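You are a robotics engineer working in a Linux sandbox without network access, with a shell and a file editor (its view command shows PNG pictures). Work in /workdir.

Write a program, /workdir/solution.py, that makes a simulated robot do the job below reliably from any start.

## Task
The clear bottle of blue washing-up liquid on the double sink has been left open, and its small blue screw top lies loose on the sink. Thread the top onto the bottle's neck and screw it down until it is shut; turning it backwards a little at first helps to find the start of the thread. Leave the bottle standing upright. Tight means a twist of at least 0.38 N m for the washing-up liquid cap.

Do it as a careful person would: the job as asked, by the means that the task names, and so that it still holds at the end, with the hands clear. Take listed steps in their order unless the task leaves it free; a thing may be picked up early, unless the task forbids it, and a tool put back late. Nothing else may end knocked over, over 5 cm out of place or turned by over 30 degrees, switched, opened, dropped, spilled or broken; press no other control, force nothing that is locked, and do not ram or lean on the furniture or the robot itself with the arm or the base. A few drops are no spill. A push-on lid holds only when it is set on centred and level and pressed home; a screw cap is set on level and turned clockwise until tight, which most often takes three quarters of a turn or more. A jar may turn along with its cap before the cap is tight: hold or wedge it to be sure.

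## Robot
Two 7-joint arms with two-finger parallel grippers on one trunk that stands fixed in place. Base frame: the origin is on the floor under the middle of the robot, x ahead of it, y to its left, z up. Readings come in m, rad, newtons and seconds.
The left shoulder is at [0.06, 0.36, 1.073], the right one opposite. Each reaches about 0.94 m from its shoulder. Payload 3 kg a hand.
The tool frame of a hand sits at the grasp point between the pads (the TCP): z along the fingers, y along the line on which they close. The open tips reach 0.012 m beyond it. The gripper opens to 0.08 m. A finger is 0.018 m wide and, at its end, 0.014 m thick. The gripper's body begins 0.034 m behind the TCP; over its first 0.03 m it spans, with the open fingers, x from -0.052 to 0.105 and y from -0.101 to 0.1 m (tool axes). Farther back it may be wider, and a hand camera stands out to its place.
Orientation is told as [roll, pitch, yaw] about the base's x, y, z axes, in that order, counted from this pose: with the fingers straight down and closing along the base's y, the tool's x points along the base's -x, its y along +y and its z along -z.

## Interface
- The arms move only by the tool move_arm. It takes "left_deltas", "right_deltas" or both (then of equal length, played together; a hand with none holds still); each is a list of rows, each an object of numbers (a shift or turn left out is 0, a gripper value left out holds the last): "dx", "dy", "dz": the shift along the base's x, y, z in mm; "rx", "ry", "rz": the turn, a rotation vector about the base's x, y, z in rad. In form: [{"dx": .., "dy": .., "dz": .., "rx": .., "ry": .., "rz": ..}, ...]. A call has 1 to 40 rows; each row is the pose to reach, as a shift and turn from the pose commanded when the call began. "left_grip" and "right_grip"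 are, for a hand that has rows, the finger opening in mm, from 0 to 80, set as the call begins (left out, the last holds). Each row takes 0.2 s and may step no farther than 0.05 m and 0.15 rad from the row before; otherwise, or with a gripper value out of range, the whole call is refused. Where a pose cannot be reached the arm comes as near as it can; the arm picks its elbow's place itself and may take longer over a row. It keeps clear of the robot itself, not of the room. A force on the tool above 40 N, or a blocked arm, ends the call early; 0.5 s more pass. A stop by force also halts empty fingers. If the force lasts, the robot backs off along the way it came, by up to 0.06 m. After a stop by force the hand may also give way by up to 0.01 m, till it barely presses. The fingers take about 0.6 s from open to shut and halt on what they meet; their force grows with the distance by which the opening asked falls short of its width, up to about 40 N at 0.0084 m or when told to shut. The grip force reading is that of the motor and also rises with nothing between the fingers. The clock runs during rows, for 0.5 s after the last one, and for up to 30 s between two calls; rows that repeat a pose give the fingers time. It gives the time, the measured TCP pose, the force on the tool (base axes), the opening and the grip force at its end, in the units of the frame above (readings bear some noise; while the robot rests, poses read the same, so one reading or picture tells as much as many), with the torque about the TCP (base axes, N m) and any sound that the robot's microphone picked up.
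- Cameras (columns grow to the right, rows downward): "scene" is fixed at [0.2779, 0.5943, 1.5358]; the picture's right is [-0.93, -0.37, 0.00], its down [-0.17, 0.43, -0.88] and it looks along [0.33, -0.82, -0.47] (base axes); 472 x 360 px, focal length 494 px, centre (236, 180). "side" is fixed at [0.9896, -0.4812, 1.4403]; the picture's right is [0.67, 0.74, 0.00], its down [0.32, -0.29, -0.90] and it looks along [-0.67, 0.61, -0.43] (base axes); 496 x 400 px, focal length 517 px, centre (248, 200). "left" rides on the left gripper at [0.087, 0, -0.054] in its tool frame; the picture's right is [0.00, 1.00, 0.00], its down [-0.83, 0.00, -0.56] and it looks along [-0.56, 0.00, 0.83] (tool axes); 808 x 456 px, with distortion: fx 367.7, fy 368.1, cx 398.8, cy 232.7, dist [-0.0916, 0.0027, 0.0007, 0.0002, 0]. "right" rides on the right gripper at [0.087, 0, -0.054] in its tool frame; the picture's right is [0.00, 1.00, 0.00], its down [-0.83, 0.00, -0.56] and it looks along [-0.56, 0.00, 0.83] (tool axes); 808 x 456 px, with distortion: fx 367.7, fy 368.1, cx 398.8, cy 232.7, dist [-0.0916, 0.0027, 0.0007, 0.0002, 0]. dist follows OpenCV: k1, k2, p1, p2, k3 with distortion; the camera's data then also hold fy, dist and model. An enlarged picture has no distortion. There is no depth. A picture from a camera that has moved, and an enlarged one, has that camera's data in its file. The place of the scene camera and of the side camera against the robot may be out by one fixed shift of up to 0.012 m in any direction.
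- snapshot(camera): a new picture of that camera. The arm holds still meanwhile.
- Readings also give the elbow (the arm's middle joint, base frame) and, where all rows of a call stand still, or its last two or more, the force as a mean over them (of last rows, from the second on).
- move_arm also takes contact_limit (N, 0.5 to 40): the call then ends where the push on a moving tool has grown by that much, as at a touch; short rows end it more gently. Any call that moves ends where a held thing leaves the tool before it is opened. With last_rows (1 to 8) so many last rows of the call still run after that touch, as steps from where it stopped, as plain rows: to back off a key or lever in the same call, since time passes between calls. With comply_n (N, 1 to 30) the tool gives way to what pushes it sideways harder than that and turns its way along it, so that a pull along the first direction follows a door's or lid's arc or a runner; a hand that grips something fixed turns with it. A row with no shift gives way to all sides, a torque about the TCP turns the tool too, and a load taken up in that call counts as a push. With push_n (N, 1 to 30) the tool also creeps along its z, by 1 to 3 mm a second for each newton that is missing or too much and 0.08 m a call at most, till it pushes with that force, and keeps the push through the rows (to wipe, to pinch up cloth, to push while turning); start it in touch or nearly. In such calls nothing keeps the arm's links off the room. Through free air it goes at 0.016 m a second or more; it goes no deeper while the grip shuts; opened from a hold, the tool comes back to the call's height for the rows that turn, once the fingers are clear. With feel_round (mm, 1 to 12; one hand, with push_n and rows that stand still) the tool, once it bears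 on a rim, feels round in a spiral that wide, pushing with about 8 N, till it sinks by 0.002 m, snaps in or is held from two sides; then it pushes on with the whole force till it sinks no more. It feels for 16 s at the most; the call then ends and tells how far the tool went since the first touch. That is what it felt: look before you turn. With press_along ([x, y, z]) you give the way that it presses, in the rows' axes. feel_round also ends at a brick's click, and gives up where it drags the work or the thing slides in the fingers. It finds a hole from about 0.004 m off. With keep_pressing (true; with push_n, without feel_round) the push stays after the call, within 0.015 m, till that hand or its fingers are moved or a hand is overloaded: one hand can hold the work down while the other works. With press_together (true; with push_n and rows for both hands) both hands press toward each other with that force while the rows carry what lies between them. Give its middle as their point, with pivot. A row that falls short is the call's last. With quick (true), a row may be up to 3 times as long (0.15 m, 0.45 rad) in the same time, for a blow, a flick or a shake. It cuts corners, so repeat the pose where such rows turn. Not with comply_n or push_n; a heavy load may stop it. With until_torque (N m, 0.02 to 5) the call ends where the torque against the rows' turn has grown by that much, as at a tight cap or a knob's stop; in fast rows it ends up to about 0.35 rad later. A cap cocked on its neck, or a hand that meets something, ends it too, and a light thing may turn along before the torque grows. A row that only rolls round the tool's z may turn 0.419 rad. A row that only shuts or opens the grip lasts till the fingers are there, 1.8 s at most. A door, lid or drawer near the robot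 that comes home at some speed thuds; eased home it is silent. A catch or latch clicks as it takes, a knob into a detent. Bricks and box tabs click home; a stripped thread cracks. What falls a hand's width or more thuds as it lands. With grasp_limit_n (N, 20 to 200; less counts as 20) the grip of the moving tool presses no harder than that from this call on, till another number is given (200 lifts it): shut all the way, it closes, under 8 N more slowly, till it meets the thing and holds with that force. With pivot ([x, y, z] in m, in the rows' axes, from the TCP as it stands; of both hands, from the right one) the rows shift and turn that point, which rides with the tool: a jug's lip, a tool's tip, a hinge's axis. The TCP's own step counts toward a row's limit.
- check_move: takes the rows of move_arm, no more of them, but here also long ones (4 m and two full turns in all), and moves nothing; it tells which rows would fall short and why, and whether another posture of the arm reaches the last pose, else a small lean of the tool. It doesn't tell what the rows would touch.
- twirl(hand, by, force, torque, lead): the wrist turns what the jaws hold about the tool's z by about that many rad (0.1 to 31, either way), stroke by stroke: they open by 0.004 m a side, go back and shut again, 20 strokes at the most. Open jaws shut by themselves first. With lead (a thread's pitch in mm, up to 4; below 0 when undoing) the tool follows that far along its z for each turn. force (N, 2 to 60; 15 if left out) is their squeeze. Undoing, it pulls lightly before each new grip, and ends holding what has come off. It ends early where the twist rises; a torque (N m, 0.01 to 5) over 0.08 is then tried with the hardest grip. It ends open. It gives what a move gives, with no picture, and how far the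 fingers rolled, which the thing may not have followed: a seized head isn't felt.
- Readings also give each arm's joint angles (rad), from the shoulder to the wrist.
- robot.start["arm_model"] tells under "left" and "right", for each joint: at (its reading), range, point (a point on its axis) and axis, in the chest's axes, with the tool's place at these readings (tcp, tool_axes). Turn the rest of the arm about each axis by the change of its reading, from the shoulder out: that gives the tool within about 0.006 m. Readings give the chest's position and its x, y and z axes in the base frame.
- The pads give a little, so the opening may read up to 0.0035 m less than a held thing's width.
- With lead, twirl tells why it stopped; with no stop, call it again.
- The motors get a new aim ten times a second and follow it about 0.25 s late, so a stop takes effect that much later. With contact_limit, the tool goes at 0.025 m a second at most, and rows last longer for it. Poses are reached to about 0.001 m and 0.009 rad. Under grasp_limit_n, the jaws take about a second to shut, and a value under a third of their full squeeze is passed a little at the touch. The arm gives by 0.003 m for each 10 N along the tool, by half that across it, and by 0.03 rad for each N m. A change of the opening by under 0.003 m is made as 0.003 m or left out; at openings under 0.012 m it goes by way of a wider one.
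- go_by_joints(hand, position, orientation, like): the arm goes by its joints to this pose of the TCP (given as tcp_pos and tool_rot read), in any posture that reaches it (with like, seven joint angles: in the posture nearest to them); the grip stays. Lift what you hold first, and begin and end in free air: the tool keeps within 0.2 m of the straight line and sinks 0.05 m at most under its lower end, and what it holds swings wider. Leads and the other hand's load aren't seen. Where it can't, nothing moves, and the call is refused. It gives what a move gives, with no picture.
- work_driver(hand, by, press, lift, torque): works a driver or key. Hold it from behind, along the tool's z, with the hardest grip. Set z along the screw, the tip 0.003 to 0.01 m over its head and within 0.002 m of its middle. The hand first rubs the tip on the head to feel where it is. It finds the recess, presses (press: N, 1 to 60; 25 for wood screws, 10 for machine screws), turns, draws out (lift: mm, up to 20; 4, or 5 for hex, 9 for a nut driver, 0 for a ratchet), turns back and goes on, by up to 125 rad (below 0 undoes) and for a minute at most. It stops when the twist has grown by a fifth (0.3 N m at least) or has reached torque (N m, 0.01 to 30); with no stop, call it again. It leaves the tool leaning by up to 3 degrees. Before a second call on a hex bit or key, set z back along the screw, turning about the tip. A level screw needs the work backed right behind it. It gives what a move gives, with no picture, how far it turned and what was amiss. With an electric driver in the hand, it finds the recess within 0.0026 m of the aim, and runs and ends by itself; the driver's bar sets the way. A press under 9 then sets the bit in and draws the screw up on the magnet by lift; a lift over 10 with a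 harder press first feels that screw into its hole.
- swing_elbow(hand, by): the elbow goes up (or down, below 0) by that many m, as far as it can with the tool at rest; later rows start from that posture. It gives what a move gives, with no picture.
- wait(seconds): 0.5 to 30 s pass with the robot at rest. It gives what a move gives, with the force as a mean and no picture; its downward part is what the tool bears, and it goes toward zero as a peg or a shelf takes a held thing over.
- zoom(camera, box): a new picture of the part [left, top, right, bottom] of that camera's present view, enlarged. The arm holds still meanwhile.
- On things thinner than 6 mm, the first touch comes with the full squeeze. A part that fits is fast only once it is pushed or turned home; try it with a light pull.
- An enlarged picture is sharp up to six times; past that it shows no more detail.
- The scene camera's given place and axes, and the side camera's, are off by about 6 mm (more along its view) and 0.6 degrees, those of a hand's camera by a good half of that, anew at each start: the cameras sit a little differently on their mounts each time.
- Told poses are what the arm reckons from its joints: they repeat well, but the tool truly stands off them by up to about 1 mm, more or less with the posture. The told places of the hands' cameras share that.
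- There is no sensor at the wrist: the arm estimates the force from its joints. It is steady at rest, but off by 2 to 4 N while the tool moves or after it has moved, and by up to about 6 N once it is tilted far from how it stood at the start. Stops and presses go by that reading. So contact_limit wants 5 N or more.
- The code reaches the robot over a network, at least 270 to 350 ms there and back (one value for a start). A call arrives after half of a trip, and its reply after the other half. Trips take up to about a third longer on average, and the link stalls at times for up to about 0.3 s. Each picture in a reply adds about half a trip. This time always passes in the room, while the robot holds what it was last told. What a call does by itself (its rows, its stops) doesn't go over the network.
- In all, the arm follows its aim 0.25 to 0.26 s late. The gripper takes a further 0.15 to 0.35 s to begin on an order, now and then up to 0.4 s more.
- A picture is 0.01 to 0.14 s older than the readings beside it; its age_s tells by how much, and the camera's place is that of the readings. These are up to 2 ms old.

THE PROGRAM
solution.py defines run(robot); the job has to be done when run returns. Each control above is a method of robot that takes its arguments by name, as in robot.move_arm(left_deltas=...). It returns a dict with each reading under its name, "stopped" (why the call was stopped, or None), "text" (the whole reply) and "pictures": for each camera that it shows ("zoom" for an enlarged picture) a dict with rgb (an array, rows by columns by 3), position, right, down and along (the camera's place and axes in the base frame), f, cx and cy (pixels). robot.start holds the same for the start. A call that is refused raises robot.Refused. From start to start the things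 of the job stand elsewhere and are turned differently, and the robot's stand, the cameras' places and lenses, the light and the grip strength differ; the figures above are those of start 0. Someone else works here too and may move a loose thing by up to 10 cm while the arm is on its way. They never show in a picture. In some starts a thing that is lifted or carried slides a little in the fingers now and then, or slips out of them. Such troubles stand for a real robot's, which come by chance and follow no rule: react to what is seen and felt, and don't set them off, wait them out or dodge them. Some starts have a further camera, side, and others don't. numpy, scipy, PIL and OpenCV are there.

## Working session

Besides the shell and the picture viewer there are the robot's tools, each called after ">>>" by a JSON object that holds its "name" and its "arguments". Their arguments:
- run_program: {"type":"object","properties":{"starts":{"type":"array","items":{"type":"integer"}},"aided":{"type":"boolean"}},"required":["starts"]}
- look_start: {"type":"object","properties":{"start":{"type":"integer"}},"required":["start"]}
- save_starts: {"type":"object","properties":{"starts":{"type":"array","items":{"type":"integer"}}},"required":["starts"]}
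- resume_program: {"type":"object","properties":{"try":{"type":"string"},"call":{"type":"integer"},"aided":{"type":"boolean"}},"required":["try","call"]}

Start 0 reads:
clock: 0.0
left_tcp_pos: [0.5263, 0.2797, 1.2757]
left_tool_rot: [0.0, 0.0, -0.002]
left_ft_force: [0.0, 0.0, 0.0]
left_ft_torque: [0.0, 0.0, 0.0]
left_width: 0.0799
left_gripper_force: 0.1
left_joint angles: [0.108, -0.253, 0.052, 1.822, 0.012, 1.573, 0.159]
left_elbow: [0.0611, 0.3561, 1.4]
right_tcp_pos: [0.4998, -0.2491, 1.3038]
right_tool_rot: [0.0, 0.0, -0.002]
right_ft_force: [0.0, 0.0, 0.0]
right_ft_torque: [0.0, 0.0, 0.0]
right_width: 0.0799
right_gripper_force: 0.0
right_joint angles: [0.126, -0.291, 0.098, 1.784, 0.028, 1.646, 0.223]
right_elbow: [0.047, -0.3529, 1.399]
chest position: [-0.0, 0.0001, 1.0728]
chest axes: [[1.0, -0.0004, 0.0], [0.0004, 1.0, 0.0], [0.0, 0.0, 1.0]]
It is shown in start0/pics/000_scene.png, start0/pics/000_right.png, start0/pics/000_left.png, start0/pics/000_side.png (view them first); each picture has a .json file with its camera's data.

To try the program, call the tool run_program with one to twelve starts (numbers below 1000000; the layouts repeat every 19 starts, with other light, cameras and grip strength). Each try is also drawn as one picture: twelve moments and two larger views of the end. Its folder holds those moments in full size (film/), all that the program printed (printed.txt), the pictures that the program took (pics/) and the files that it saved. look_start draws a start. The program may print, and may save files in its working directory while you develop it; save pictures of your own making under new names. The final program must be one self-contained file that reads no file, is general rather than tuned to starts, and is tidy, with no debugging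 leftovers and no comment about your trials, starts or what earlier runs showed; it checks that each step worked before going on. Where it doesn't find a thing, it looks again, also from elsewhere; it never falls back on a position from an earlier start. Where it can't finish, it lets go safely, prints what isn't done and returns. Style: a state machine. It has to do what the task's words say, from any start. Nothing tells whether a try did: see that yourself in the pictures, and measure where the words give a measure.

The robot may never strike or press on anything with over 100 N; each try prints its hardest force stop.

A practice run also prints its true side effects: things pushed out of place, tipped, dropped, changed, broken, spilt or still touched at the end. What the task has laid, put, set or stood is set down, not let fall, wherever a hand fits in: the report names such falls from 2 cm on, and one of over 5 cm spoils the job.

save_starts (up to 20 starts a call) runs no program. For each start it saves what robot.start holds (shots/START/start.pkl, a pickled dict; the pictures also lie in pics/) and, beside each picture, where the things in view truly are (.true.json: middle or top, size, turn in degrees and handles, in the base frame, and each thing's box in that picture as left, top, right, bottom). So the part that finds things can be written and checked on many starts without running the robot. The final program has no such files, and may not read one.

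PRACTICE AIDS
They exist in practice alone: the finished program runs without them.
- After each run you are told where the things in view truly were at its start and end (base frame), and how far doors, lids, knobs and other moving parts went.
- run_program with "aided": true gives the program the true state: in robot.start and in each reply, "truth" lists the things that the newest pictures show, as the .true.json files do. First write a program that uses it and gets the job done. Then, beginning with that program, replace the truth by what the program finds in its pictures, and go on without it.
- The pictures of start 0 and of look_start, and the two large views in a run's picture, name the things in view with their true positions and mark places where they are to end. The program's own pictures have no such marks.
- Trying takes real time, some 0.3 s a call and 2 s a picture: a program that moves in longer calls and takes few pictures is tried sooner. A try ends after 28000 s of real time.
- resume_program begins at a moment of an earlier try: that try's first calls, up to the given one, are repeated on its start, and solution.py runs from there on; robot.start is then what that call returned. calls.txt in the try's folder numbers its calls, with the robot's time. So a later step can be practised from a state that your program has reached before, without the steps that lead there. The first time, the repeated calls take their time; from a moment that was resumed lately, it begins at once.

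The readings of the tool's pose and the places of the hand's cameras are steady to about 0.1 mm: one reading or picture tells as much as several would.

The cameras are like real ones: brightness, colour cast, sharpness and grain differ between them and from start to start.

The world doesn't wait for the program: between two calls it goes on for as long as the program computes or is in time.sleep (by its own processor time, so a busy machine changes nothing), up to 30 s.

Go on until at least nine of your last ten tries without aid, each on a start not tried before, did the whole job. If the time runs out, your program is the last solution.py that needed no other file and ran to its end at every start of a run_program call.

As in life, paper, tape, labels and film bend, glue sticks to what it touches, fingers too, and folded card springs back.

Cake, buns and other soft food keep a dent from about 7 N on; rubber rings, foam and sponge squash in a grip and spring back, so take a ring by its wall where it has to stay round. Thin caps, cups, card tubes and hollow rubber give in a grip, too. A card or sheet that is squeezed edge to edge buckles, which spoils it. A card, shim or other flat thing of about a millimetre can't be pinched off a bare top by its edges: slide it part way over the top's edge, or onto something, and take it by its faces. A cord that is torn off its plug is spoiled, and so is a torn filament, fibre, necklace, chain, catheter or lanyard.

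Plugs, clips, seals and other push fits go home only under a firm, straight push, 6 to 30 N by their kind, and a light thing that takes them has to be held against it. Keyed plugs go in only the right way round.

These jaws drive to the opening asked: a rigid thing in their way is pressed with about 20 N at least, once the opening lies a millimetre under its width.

```bash
cd /workdir; ls -laR . | head -50; cat start0/pics/*.json; nproc; free -g; python3 -V
```

```text
.:
total 16
drwxr-xr-x  4 agent agent 4096 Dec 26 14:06 .
drwxr-xr-x 22 root  root  4096 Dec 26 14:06 ..
drwxr-xr-x  2 agent agent 4096 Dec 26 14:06 pics
drwxr-xr-x  3 agent agent 4096 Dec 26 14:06 start0

./pics:
total 8
drwxr-xr-x 2 agent agent 4096 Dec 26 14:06 .
drwxr-xr-x 4 agent agent 4096 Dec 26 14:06 ..

./start0:
total 12
drwxr-xr-x 3 agent agent 4096 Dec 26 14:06 .
drwxr-xr-x 4 agent agent 4096 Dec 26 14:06 ..
drwxr-xr-x 2 agent agent 4096 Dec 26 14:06 pics

./start0/pics:
total 1468
drwxr-xr-x 2 agent agent   4096 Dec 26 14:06 .
drwxr-xr-x 3 agent agent   4096 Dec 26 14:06 ..
-rw-r--r-- 1 agent agent    273 Jan  1  1970 000_left.json
-rw-r--r-- 1 agent agent 479217 Jan  1  1970 000_left.png
-rw-r--r-- 1 agent agent    276 Jan  1  1970 000_right.json
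-rw-r--r-- 1 agent agent 409609 Jan  1  1970 000_right.png
-rw-r--r-- 1 agent agent    199 Jan  1  1970 000_scene.json
-rw-r--r-- 1 agent agent 285960 Jan  1  1970 000_scene.png
-rw-r--r-- 1 agent agent    198 Jan  1  1970 000_side.json
-rw-r--r-- 1 agent agent 295740 Jan  1  1970 000_side.png
{"position": [0.4396, 0.2799, 1.3294], "right": [0.0032, 1.0, -0.0014], "down": [0.8266, -0.0018, 0.5629], "along": [0.5629, -0.003, -0.8266], "f": 367.7, "cx": 398.8, "cy": 232.7, "fy": 368.1, "dist": [-0.0916, 0.0027, 0.0007, 0.0002, 0], "model": "radial", "age_s": 0.03}{"position": [0.4144, -0.2483, 1.3561], "right": [0.0041, 1.0, -0.0017], "down": [0.8262, -0.0025, 0.5633], "along": [0.5633, -0.0038, -0.8262], "f": 367.7, "cx": 398.8, "cy": 232.7, "fy": 368.1, "dist": [-0.0916, 0.0027, 0.0007, 0.0002, 0], "model": "radial", "age_s": 0.049}{"position": [0.2779, 0.5943, 1.5358], "right": [-0.9273, -0.3743, 0.0], "down": [-0.1746, 0.4325, -0.8846], "along": [0.3311, -0.8203, -0.4664], "f": 494.5, "cx": 236.0, "cy": 180.0, "age_s": 0.029}{"position": [0.9896, -0.4812, 1.4403], "right": [0.6735, 0.7392, 0.0], "down": [0.3214, -0.2928, -0.9005], "along": [-0.6656, 0.6066, -0.4348], "f": 517.4, "cx": 248.0, "cy": 200.0, "age_s": 0.043}2
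               total        used        free      shared  buff/cache   available
Mem:               3           0           3           0           0           3
Swap:              0           0           0
Python 3.13.15
```

View /workdir/start0/pics/000_scene.png

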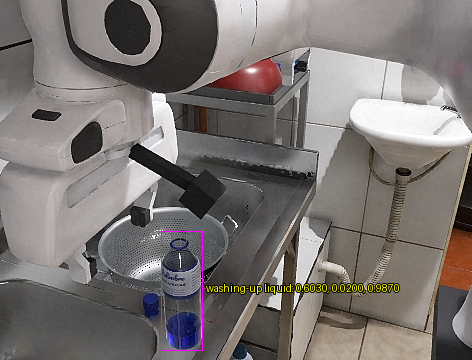

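View /workdir/start0/pics/000_right.png

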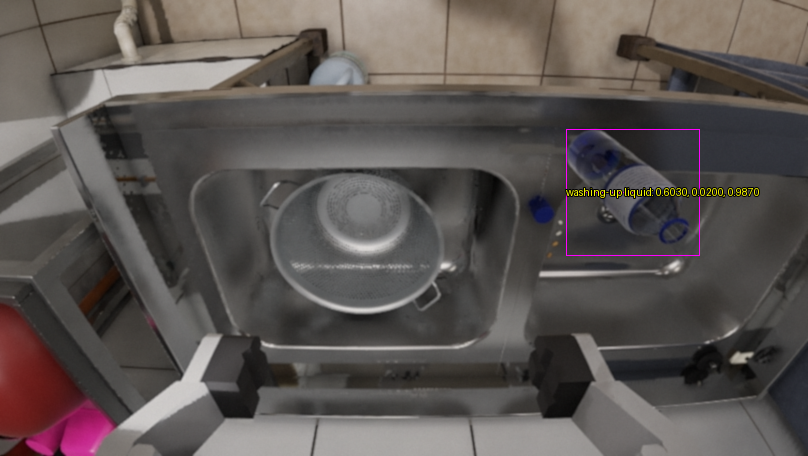

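View /workdir/start0/pics/000_left.png

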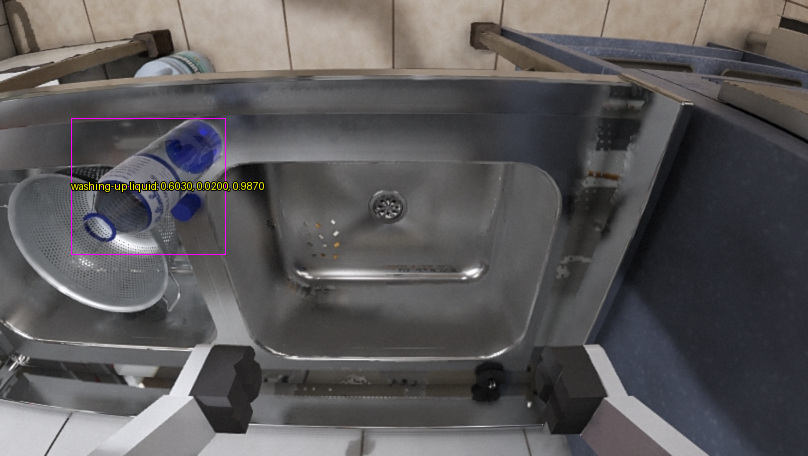

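View /workdir/start0/pics/000_side.png

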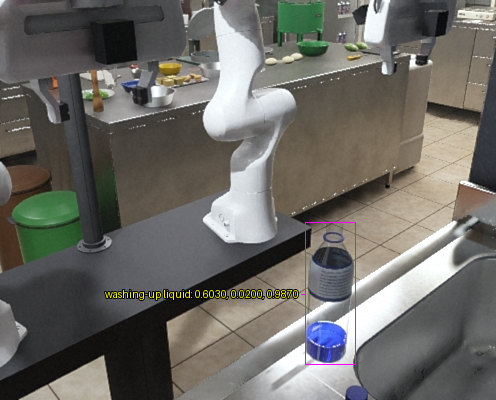

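>>> {"name": "save_starts", "arguments": {"starts": [0,1,2,3,4,5,6,7,8,9,10,11,12,13,14,15,16,17,18,19]}}

```text
shots/0: start.pkl, pics/000_scene.true.json, pics/000_right.true.json, pics/000_left.true.json, pics/000_side.true.json
shots/1: start.pkl, pics/000_scene.true.json, pics/000_right.true.json, pics/000_left.true.json, pics/000_side.true.json
shots/2: start.pkl, pics/000_scene.true.json, pics/000_right.true.json, pics/000_left.true.json, pics/000_side.true.json
shots/3: start.pkl, pics/000_scene.true.json, pics/000_right.true.json, pics/000_left.true.json, pics/000_side.true.json
shots/4: start.pkl, pics/000_scene.true.json, pics/000_right.true.json, pics/000_left.true.json, pics/000_side.true.json
shots/5: start.pkl, pics/000_scene.true.json, pics/000_right.true.json, pics/000_left.true.json, pics/000_side.true.json
shots/6: start.pkl, pics/000_scene.true.json, pics/000_right.true.json, pics/000_left.true.json, pics/000_side.true.json
shots/7: start.pkl, pics/000_scene.true.json, pics/000_right.true.json, pics/000_left.true.json, pics/000_side.true.json
shots/8: start.pkl, pics/000_scene.true.json, pics/000_right.true.json, pics/000_left.true.json, pics/000_side.true.json
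shots/9: start.pkl, pics/000_scene.true.json, pics/000_right.true.json, pics/000_left.true.json, pics/000_side.true.json
shots/10: start.pkl, pics/000_scene.true.json, pics/000_right.true.json, pics/000_left.true.json, pics/000_side.true.json
shots/11: start.pkl, pics/000_scene.true.json, pics/000_right.true.json, pics/000_left.true.json, pics/000_side.true.json
shots/12: start.pkl, pics/000_scene.true.json, pics/000_right.true.json, pics/000_left.true.json, pics/000_side.true.json
shots/13: start.pkl, pics/000_scene.true.json, pics/000_right.true.json, pics/000_left.true.json, pics/000_side.true.json
shots/14: start.pkl, pics/000_scene.true.json, pics/000_right.true.json, pics/000_left.true.json, pics/000_side.true.json
shots/15: start.pkl, pics/000_scene.true.json, pics/000_right.true.json, pics/000_left.true.json, pics/000_side.true.json
shots/16: start.pkl, pics/000_scene.true.json, pics/000_right.true.json, pics/000_left.true.json, pics/000_side.true.json
shots/17: start.pkl, pics/000_scene.true.json, pics/000_right.true.json, pics/000_left.true.json, pics/000_side.true.json
shots/18: start.pkl, pics/000_scene.true.json, pics/000_right.true.json, pics/000_left.true.json, pics/000_side.true.json
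shots/19: start.pkl, pics/000_scene.true.json, pics/000_right.true.json, pics/000_left.true.json, pics/000_side.true.json
```

```bash
cd /workdir; ls shots/0 shots/0/pics; for f in shots/0/pics/*.true.json; do echo $f; cat $f; echo; done; python3 -c "
import pickle, numpy as np
d=pickle.load(open('shots/0/start.pkl','rb'))
for k,v in d.items():
    if k=='pictures':
        for c,p in v.items(): print(c,{a:(b if a!='rgb' else b.shape) for a,b in p.items()})
    else: print(k,':',v)
"
```

```text
shots/0:
pics
start.pkl

shots/0/pics:
000_left.json
000_left.png
000_left.true.json
000_right.json
000_right.png
000_right.true.json
000_scene.json
000_scene.png
000_scene.true.json
000_side.json
000_side.png
000_side.true.json
shots/0/pics/000_left.true.json
{"time_s": 0.0, "things": [{"name": "washing-up liquid", "centre": [0.603, 0.02, 0.987], "size": [0.064, 0.064, 0.225], "yaw": 177.0, "tilt": 0, "foot_top_z": [0.875, 1.1], "box": [71, 118, 225, 254]}]}
shots/0/pics/000_right.true.json
{"time_s": 0.0, "things": [{"name": "washing-up liquid", "centre": [0.603, 0.02, 0.987], "size": [0.064, 0.064, 0.225], "yaw": 177.0, "tilt": 0, "foot_top_z": [0.875, 1.1], "box": [566, 129, 699, 255]}]}
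shots/0/pics/000_scene.true.json
{"time_s": 0.0, "things": [{"name": "washing-up liquid", "centre": [0.603, 0.02, 0.987], "size": [0.064, 0.064, 0.225], "yaw": 177.0, "tilt": 0, "foot_top_z": [0.875, 1.1], "box": [161, 231, 202, 350]}]}
shots/0/pics/000_side.true.json
{"time_s": 0.0, "things": [{"name": "washing-up liquid", "centre": [0.603, 0.02, 0.987], "size": [0.064, 0.064, 0.225], "yaw": 177.0, "tilt": 0, "foot_top_z": [0.875, 1.1], "box": [305, 222, 355, 364]}]}
stopped : None
text : clock: 0.0
left_tcp_pos: [0.5263, 0.2797, 1.2757]
left_tool_rot: [0.0, 0.0, -0.002]
left_ft_force: [0.0, 0.0, 0.0]
left_ft_torque: [0.0, 0.0, 0.0]
left_width: 0.0799
left_gripper_force: 0.1
left_joint angles: [0.108, -0.253, 0.052, 1.822, 0.012, 1.573, 0.159]
left_elbow: [0.0611, 0.3561, 1.4]
right_tcp_pos: [0.4998, -0.2491, 1.3038]
right_tool_rot: [0.0, 0.0, -0.002]
right_ft_force: [0.0, 0.0, 0.0]
right_ft_torque: [0.0, 0.0, 0.0]
right_width: 0.0799
right_gripper_force: 0.0
right_joint angles: [0.126, -0.291, 0.098, 1.784, 0.028, 1.646, 0.223]
right_elbow: [0.047, -0.3529, 1.399]
chest position: [-0.0, 0.0001, 1.0728]
chest axes: [[1.0, -0.0004, 0.0], [0.0004, 1.0, 0.0], [0.0, 0.0, 1.0]]
clock : 0.0
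left_tcp_pos : [0.5263, 0.2797, 1.2757]
left_tool_rot : [0.0, 0.0, -0.002]
left_ft_force : [0.0, 0.0, 0.0]
left_ft_torque : [0.0, 0.0, 0.0]
left_width : 0.0799
left_gripper_force : 0.1
left_joint angles : [0.108, -0.253, 0.052, 1.822, 0.012, 1.573, 0.159]
left_elbow : [0.0611, 0.3561, 1.4]
right_tcp_pos : [0.4998, -0.2491, 1.3038]
right_tool_rot : [0.0, 0.0, -0.002]
right_ft_force : [0.0, 0.0, 0.0]
right_ft_torque : [0.0, 0.0, 0.0]
right_width : 0.0799
right_gripper_force : 0.0
right_joint angles : [0.126, -0.291, 0.098, 1.784, 0.028, 1.646, 0.223]
right_elbow : [0.047, -0.3529, 1.399]
chest position : [-0.0, 0.0001, 1.0728]
chest axes : [[1.0, -0.0004, 0.0], [0.0004, 1.0, 0.0], [0.0, 0.0, 1.0]]
scene {'position': array([0.2779, 0.5943, 1.5358]), 'right': array([-0.9273, -0.3743,  0.    ]), 'down': array([-0.1746,  0.4325, -0.8846]), 'along': array([ 0.3311, -0.8203, -0.4664]), 'f': 494.5, 'cx': 236.0, 'cy': 180.0, 'age_s': 0.029, 'rgb': (360, 472, 3)}
right {'position': array([ 0.4144, -0.2483,  1.3561]), 'right': array([ 0.0041,  1.    , -0.0017]), 'down': array([ 0.8262, -0.0025,  0.5633]), 'along': array([ 0.5633, -0.0038, -0.8262]), 'f': 367.7, 'cx': 398.8, 'cy': 232.7, 'fy': 368.1, 'dist': array([-0.0916,  0.0027,  0.0007,  0.0002,  0.    ]), 'model': 'radial', 'age_s': 0.049, 'rgb': (456, 808, 3)}
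left {'position': array([0.4396, 0.2799, 1.3294]), 'right': array([ 0.0032,  1.    , -0.0014]), 'down': array([ 0.8266, -0.0018,  0.5629]), 'along': array([ 0.5629, -0.003 , -0.8266]), 'f': 367.7, 'cx': 398.8, 'cy': 232.7, 'fy': 368.1, 'dist': array([-0.0916,  0.0027,  0.0007,  0.0002,  0.    ]), 'model': 'radial', 'age_s': 0.03, 'rgb': (456, 808, 3)}
side {'position': array([ 0.9896, -0.4812,  1.4403]), 'right': array([0.6735, 0.7392, 0.    ]), 'down': array([ 0.3214, -0.2928, -0.9005]), 'along': array([-0.6656,  0.6066, -0.4348]), 'f': 517.4, 'cx': 248.0, 'cy': 200.0, 'age_s': 0.043, 'rgb': (400, 496, 3)}
arm_model : {'left': {'at': [0.10856, -0.25237, 0.05236, 1.82143, 0.01257, 1.57237, 0.15848], 'range': [[-2.86234, 2.86234], [-1.72788, 1.72788], [-2.86234, 2.86234], [0.10472, 3.03687], [-2.86234, 2.86234], [-0.57596, 3.12414], [-3.64774, 2.07694]], 'point': [[0.06, 0.36, 0.0], [0.06, 0.36, 0.0], [-0.0185, 0.3686, 0.306], [0.0604, 0.3556, 0.3266], [0.4392, 0.2937, 0.4096], [0.4392, 0.2937, 0.4096], [0.5261, 0.2798, 0.3026]], 'axis': [[0.0, 0.0, -1.0], [0.1084, 0.9941, 0.0], [0.2483, -0.0271, -0.9683], [0.1585, 0.9873, 0.0131], [-0.9873, 0.1586, -0.0015], [0.1586, 0.9873, 0.0005], [-0.0001, -0.0005, 1.0]], 'slides': [False, False, False, False, False, False, False], 'tcp': [0.5261, 0.2798, 0.2026], 'tool_axes': [[-1.0, 0.0007, -0.0001], [0.0007, 1.0, 0.0005], [0.0001, 0.0005, -1.0]]}, 'right': {'at': [0.12566, -0.29095, 0.09861, 1.78442, 0.0281, 1.64602, 0.22375], 'range': [[-2.86234, 2.86234], [-1.72788, 1.72788], [-2.86234, 2.86234], [0.10472, 3.03687], [-2.86234, 2.86234], [-0.57596, 3.12414], [-3.64774, 2.07694]], 'point': [[0.06, -0.36, 0.0], [0.06, -0.36, 0.0], [-0.0299, -0.3714, 0.3027], [0.0471, -0.3534, 0.3263], [0.4139, -0.2681, 0.4376], [0.4139, -0.2681, 0.4376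], [0.4998, -0.2487, 0.3307]], 'axis': [[0.0, 0.0, 1.0], [-0.1254, 0.9921, 0.0], [-0.2846, -0.036, 0.958], [-0.2183, 0.9755, -0.0282], [0.9726, 0.2199, 0.0759], [-0.2205, 0.9754, -0.0002], [0.0007, 0.0, -1.0]], 'slides': [False, False, False, False, False, False, False], 'tcp': [0.4999, -0.2487, 0.2307], 'tool_axes': [[-1.0, 0.0014, -0.0007], [0.0014, 1.0, 0.0], [0.0007, 0.0, -1.0]]}}
```

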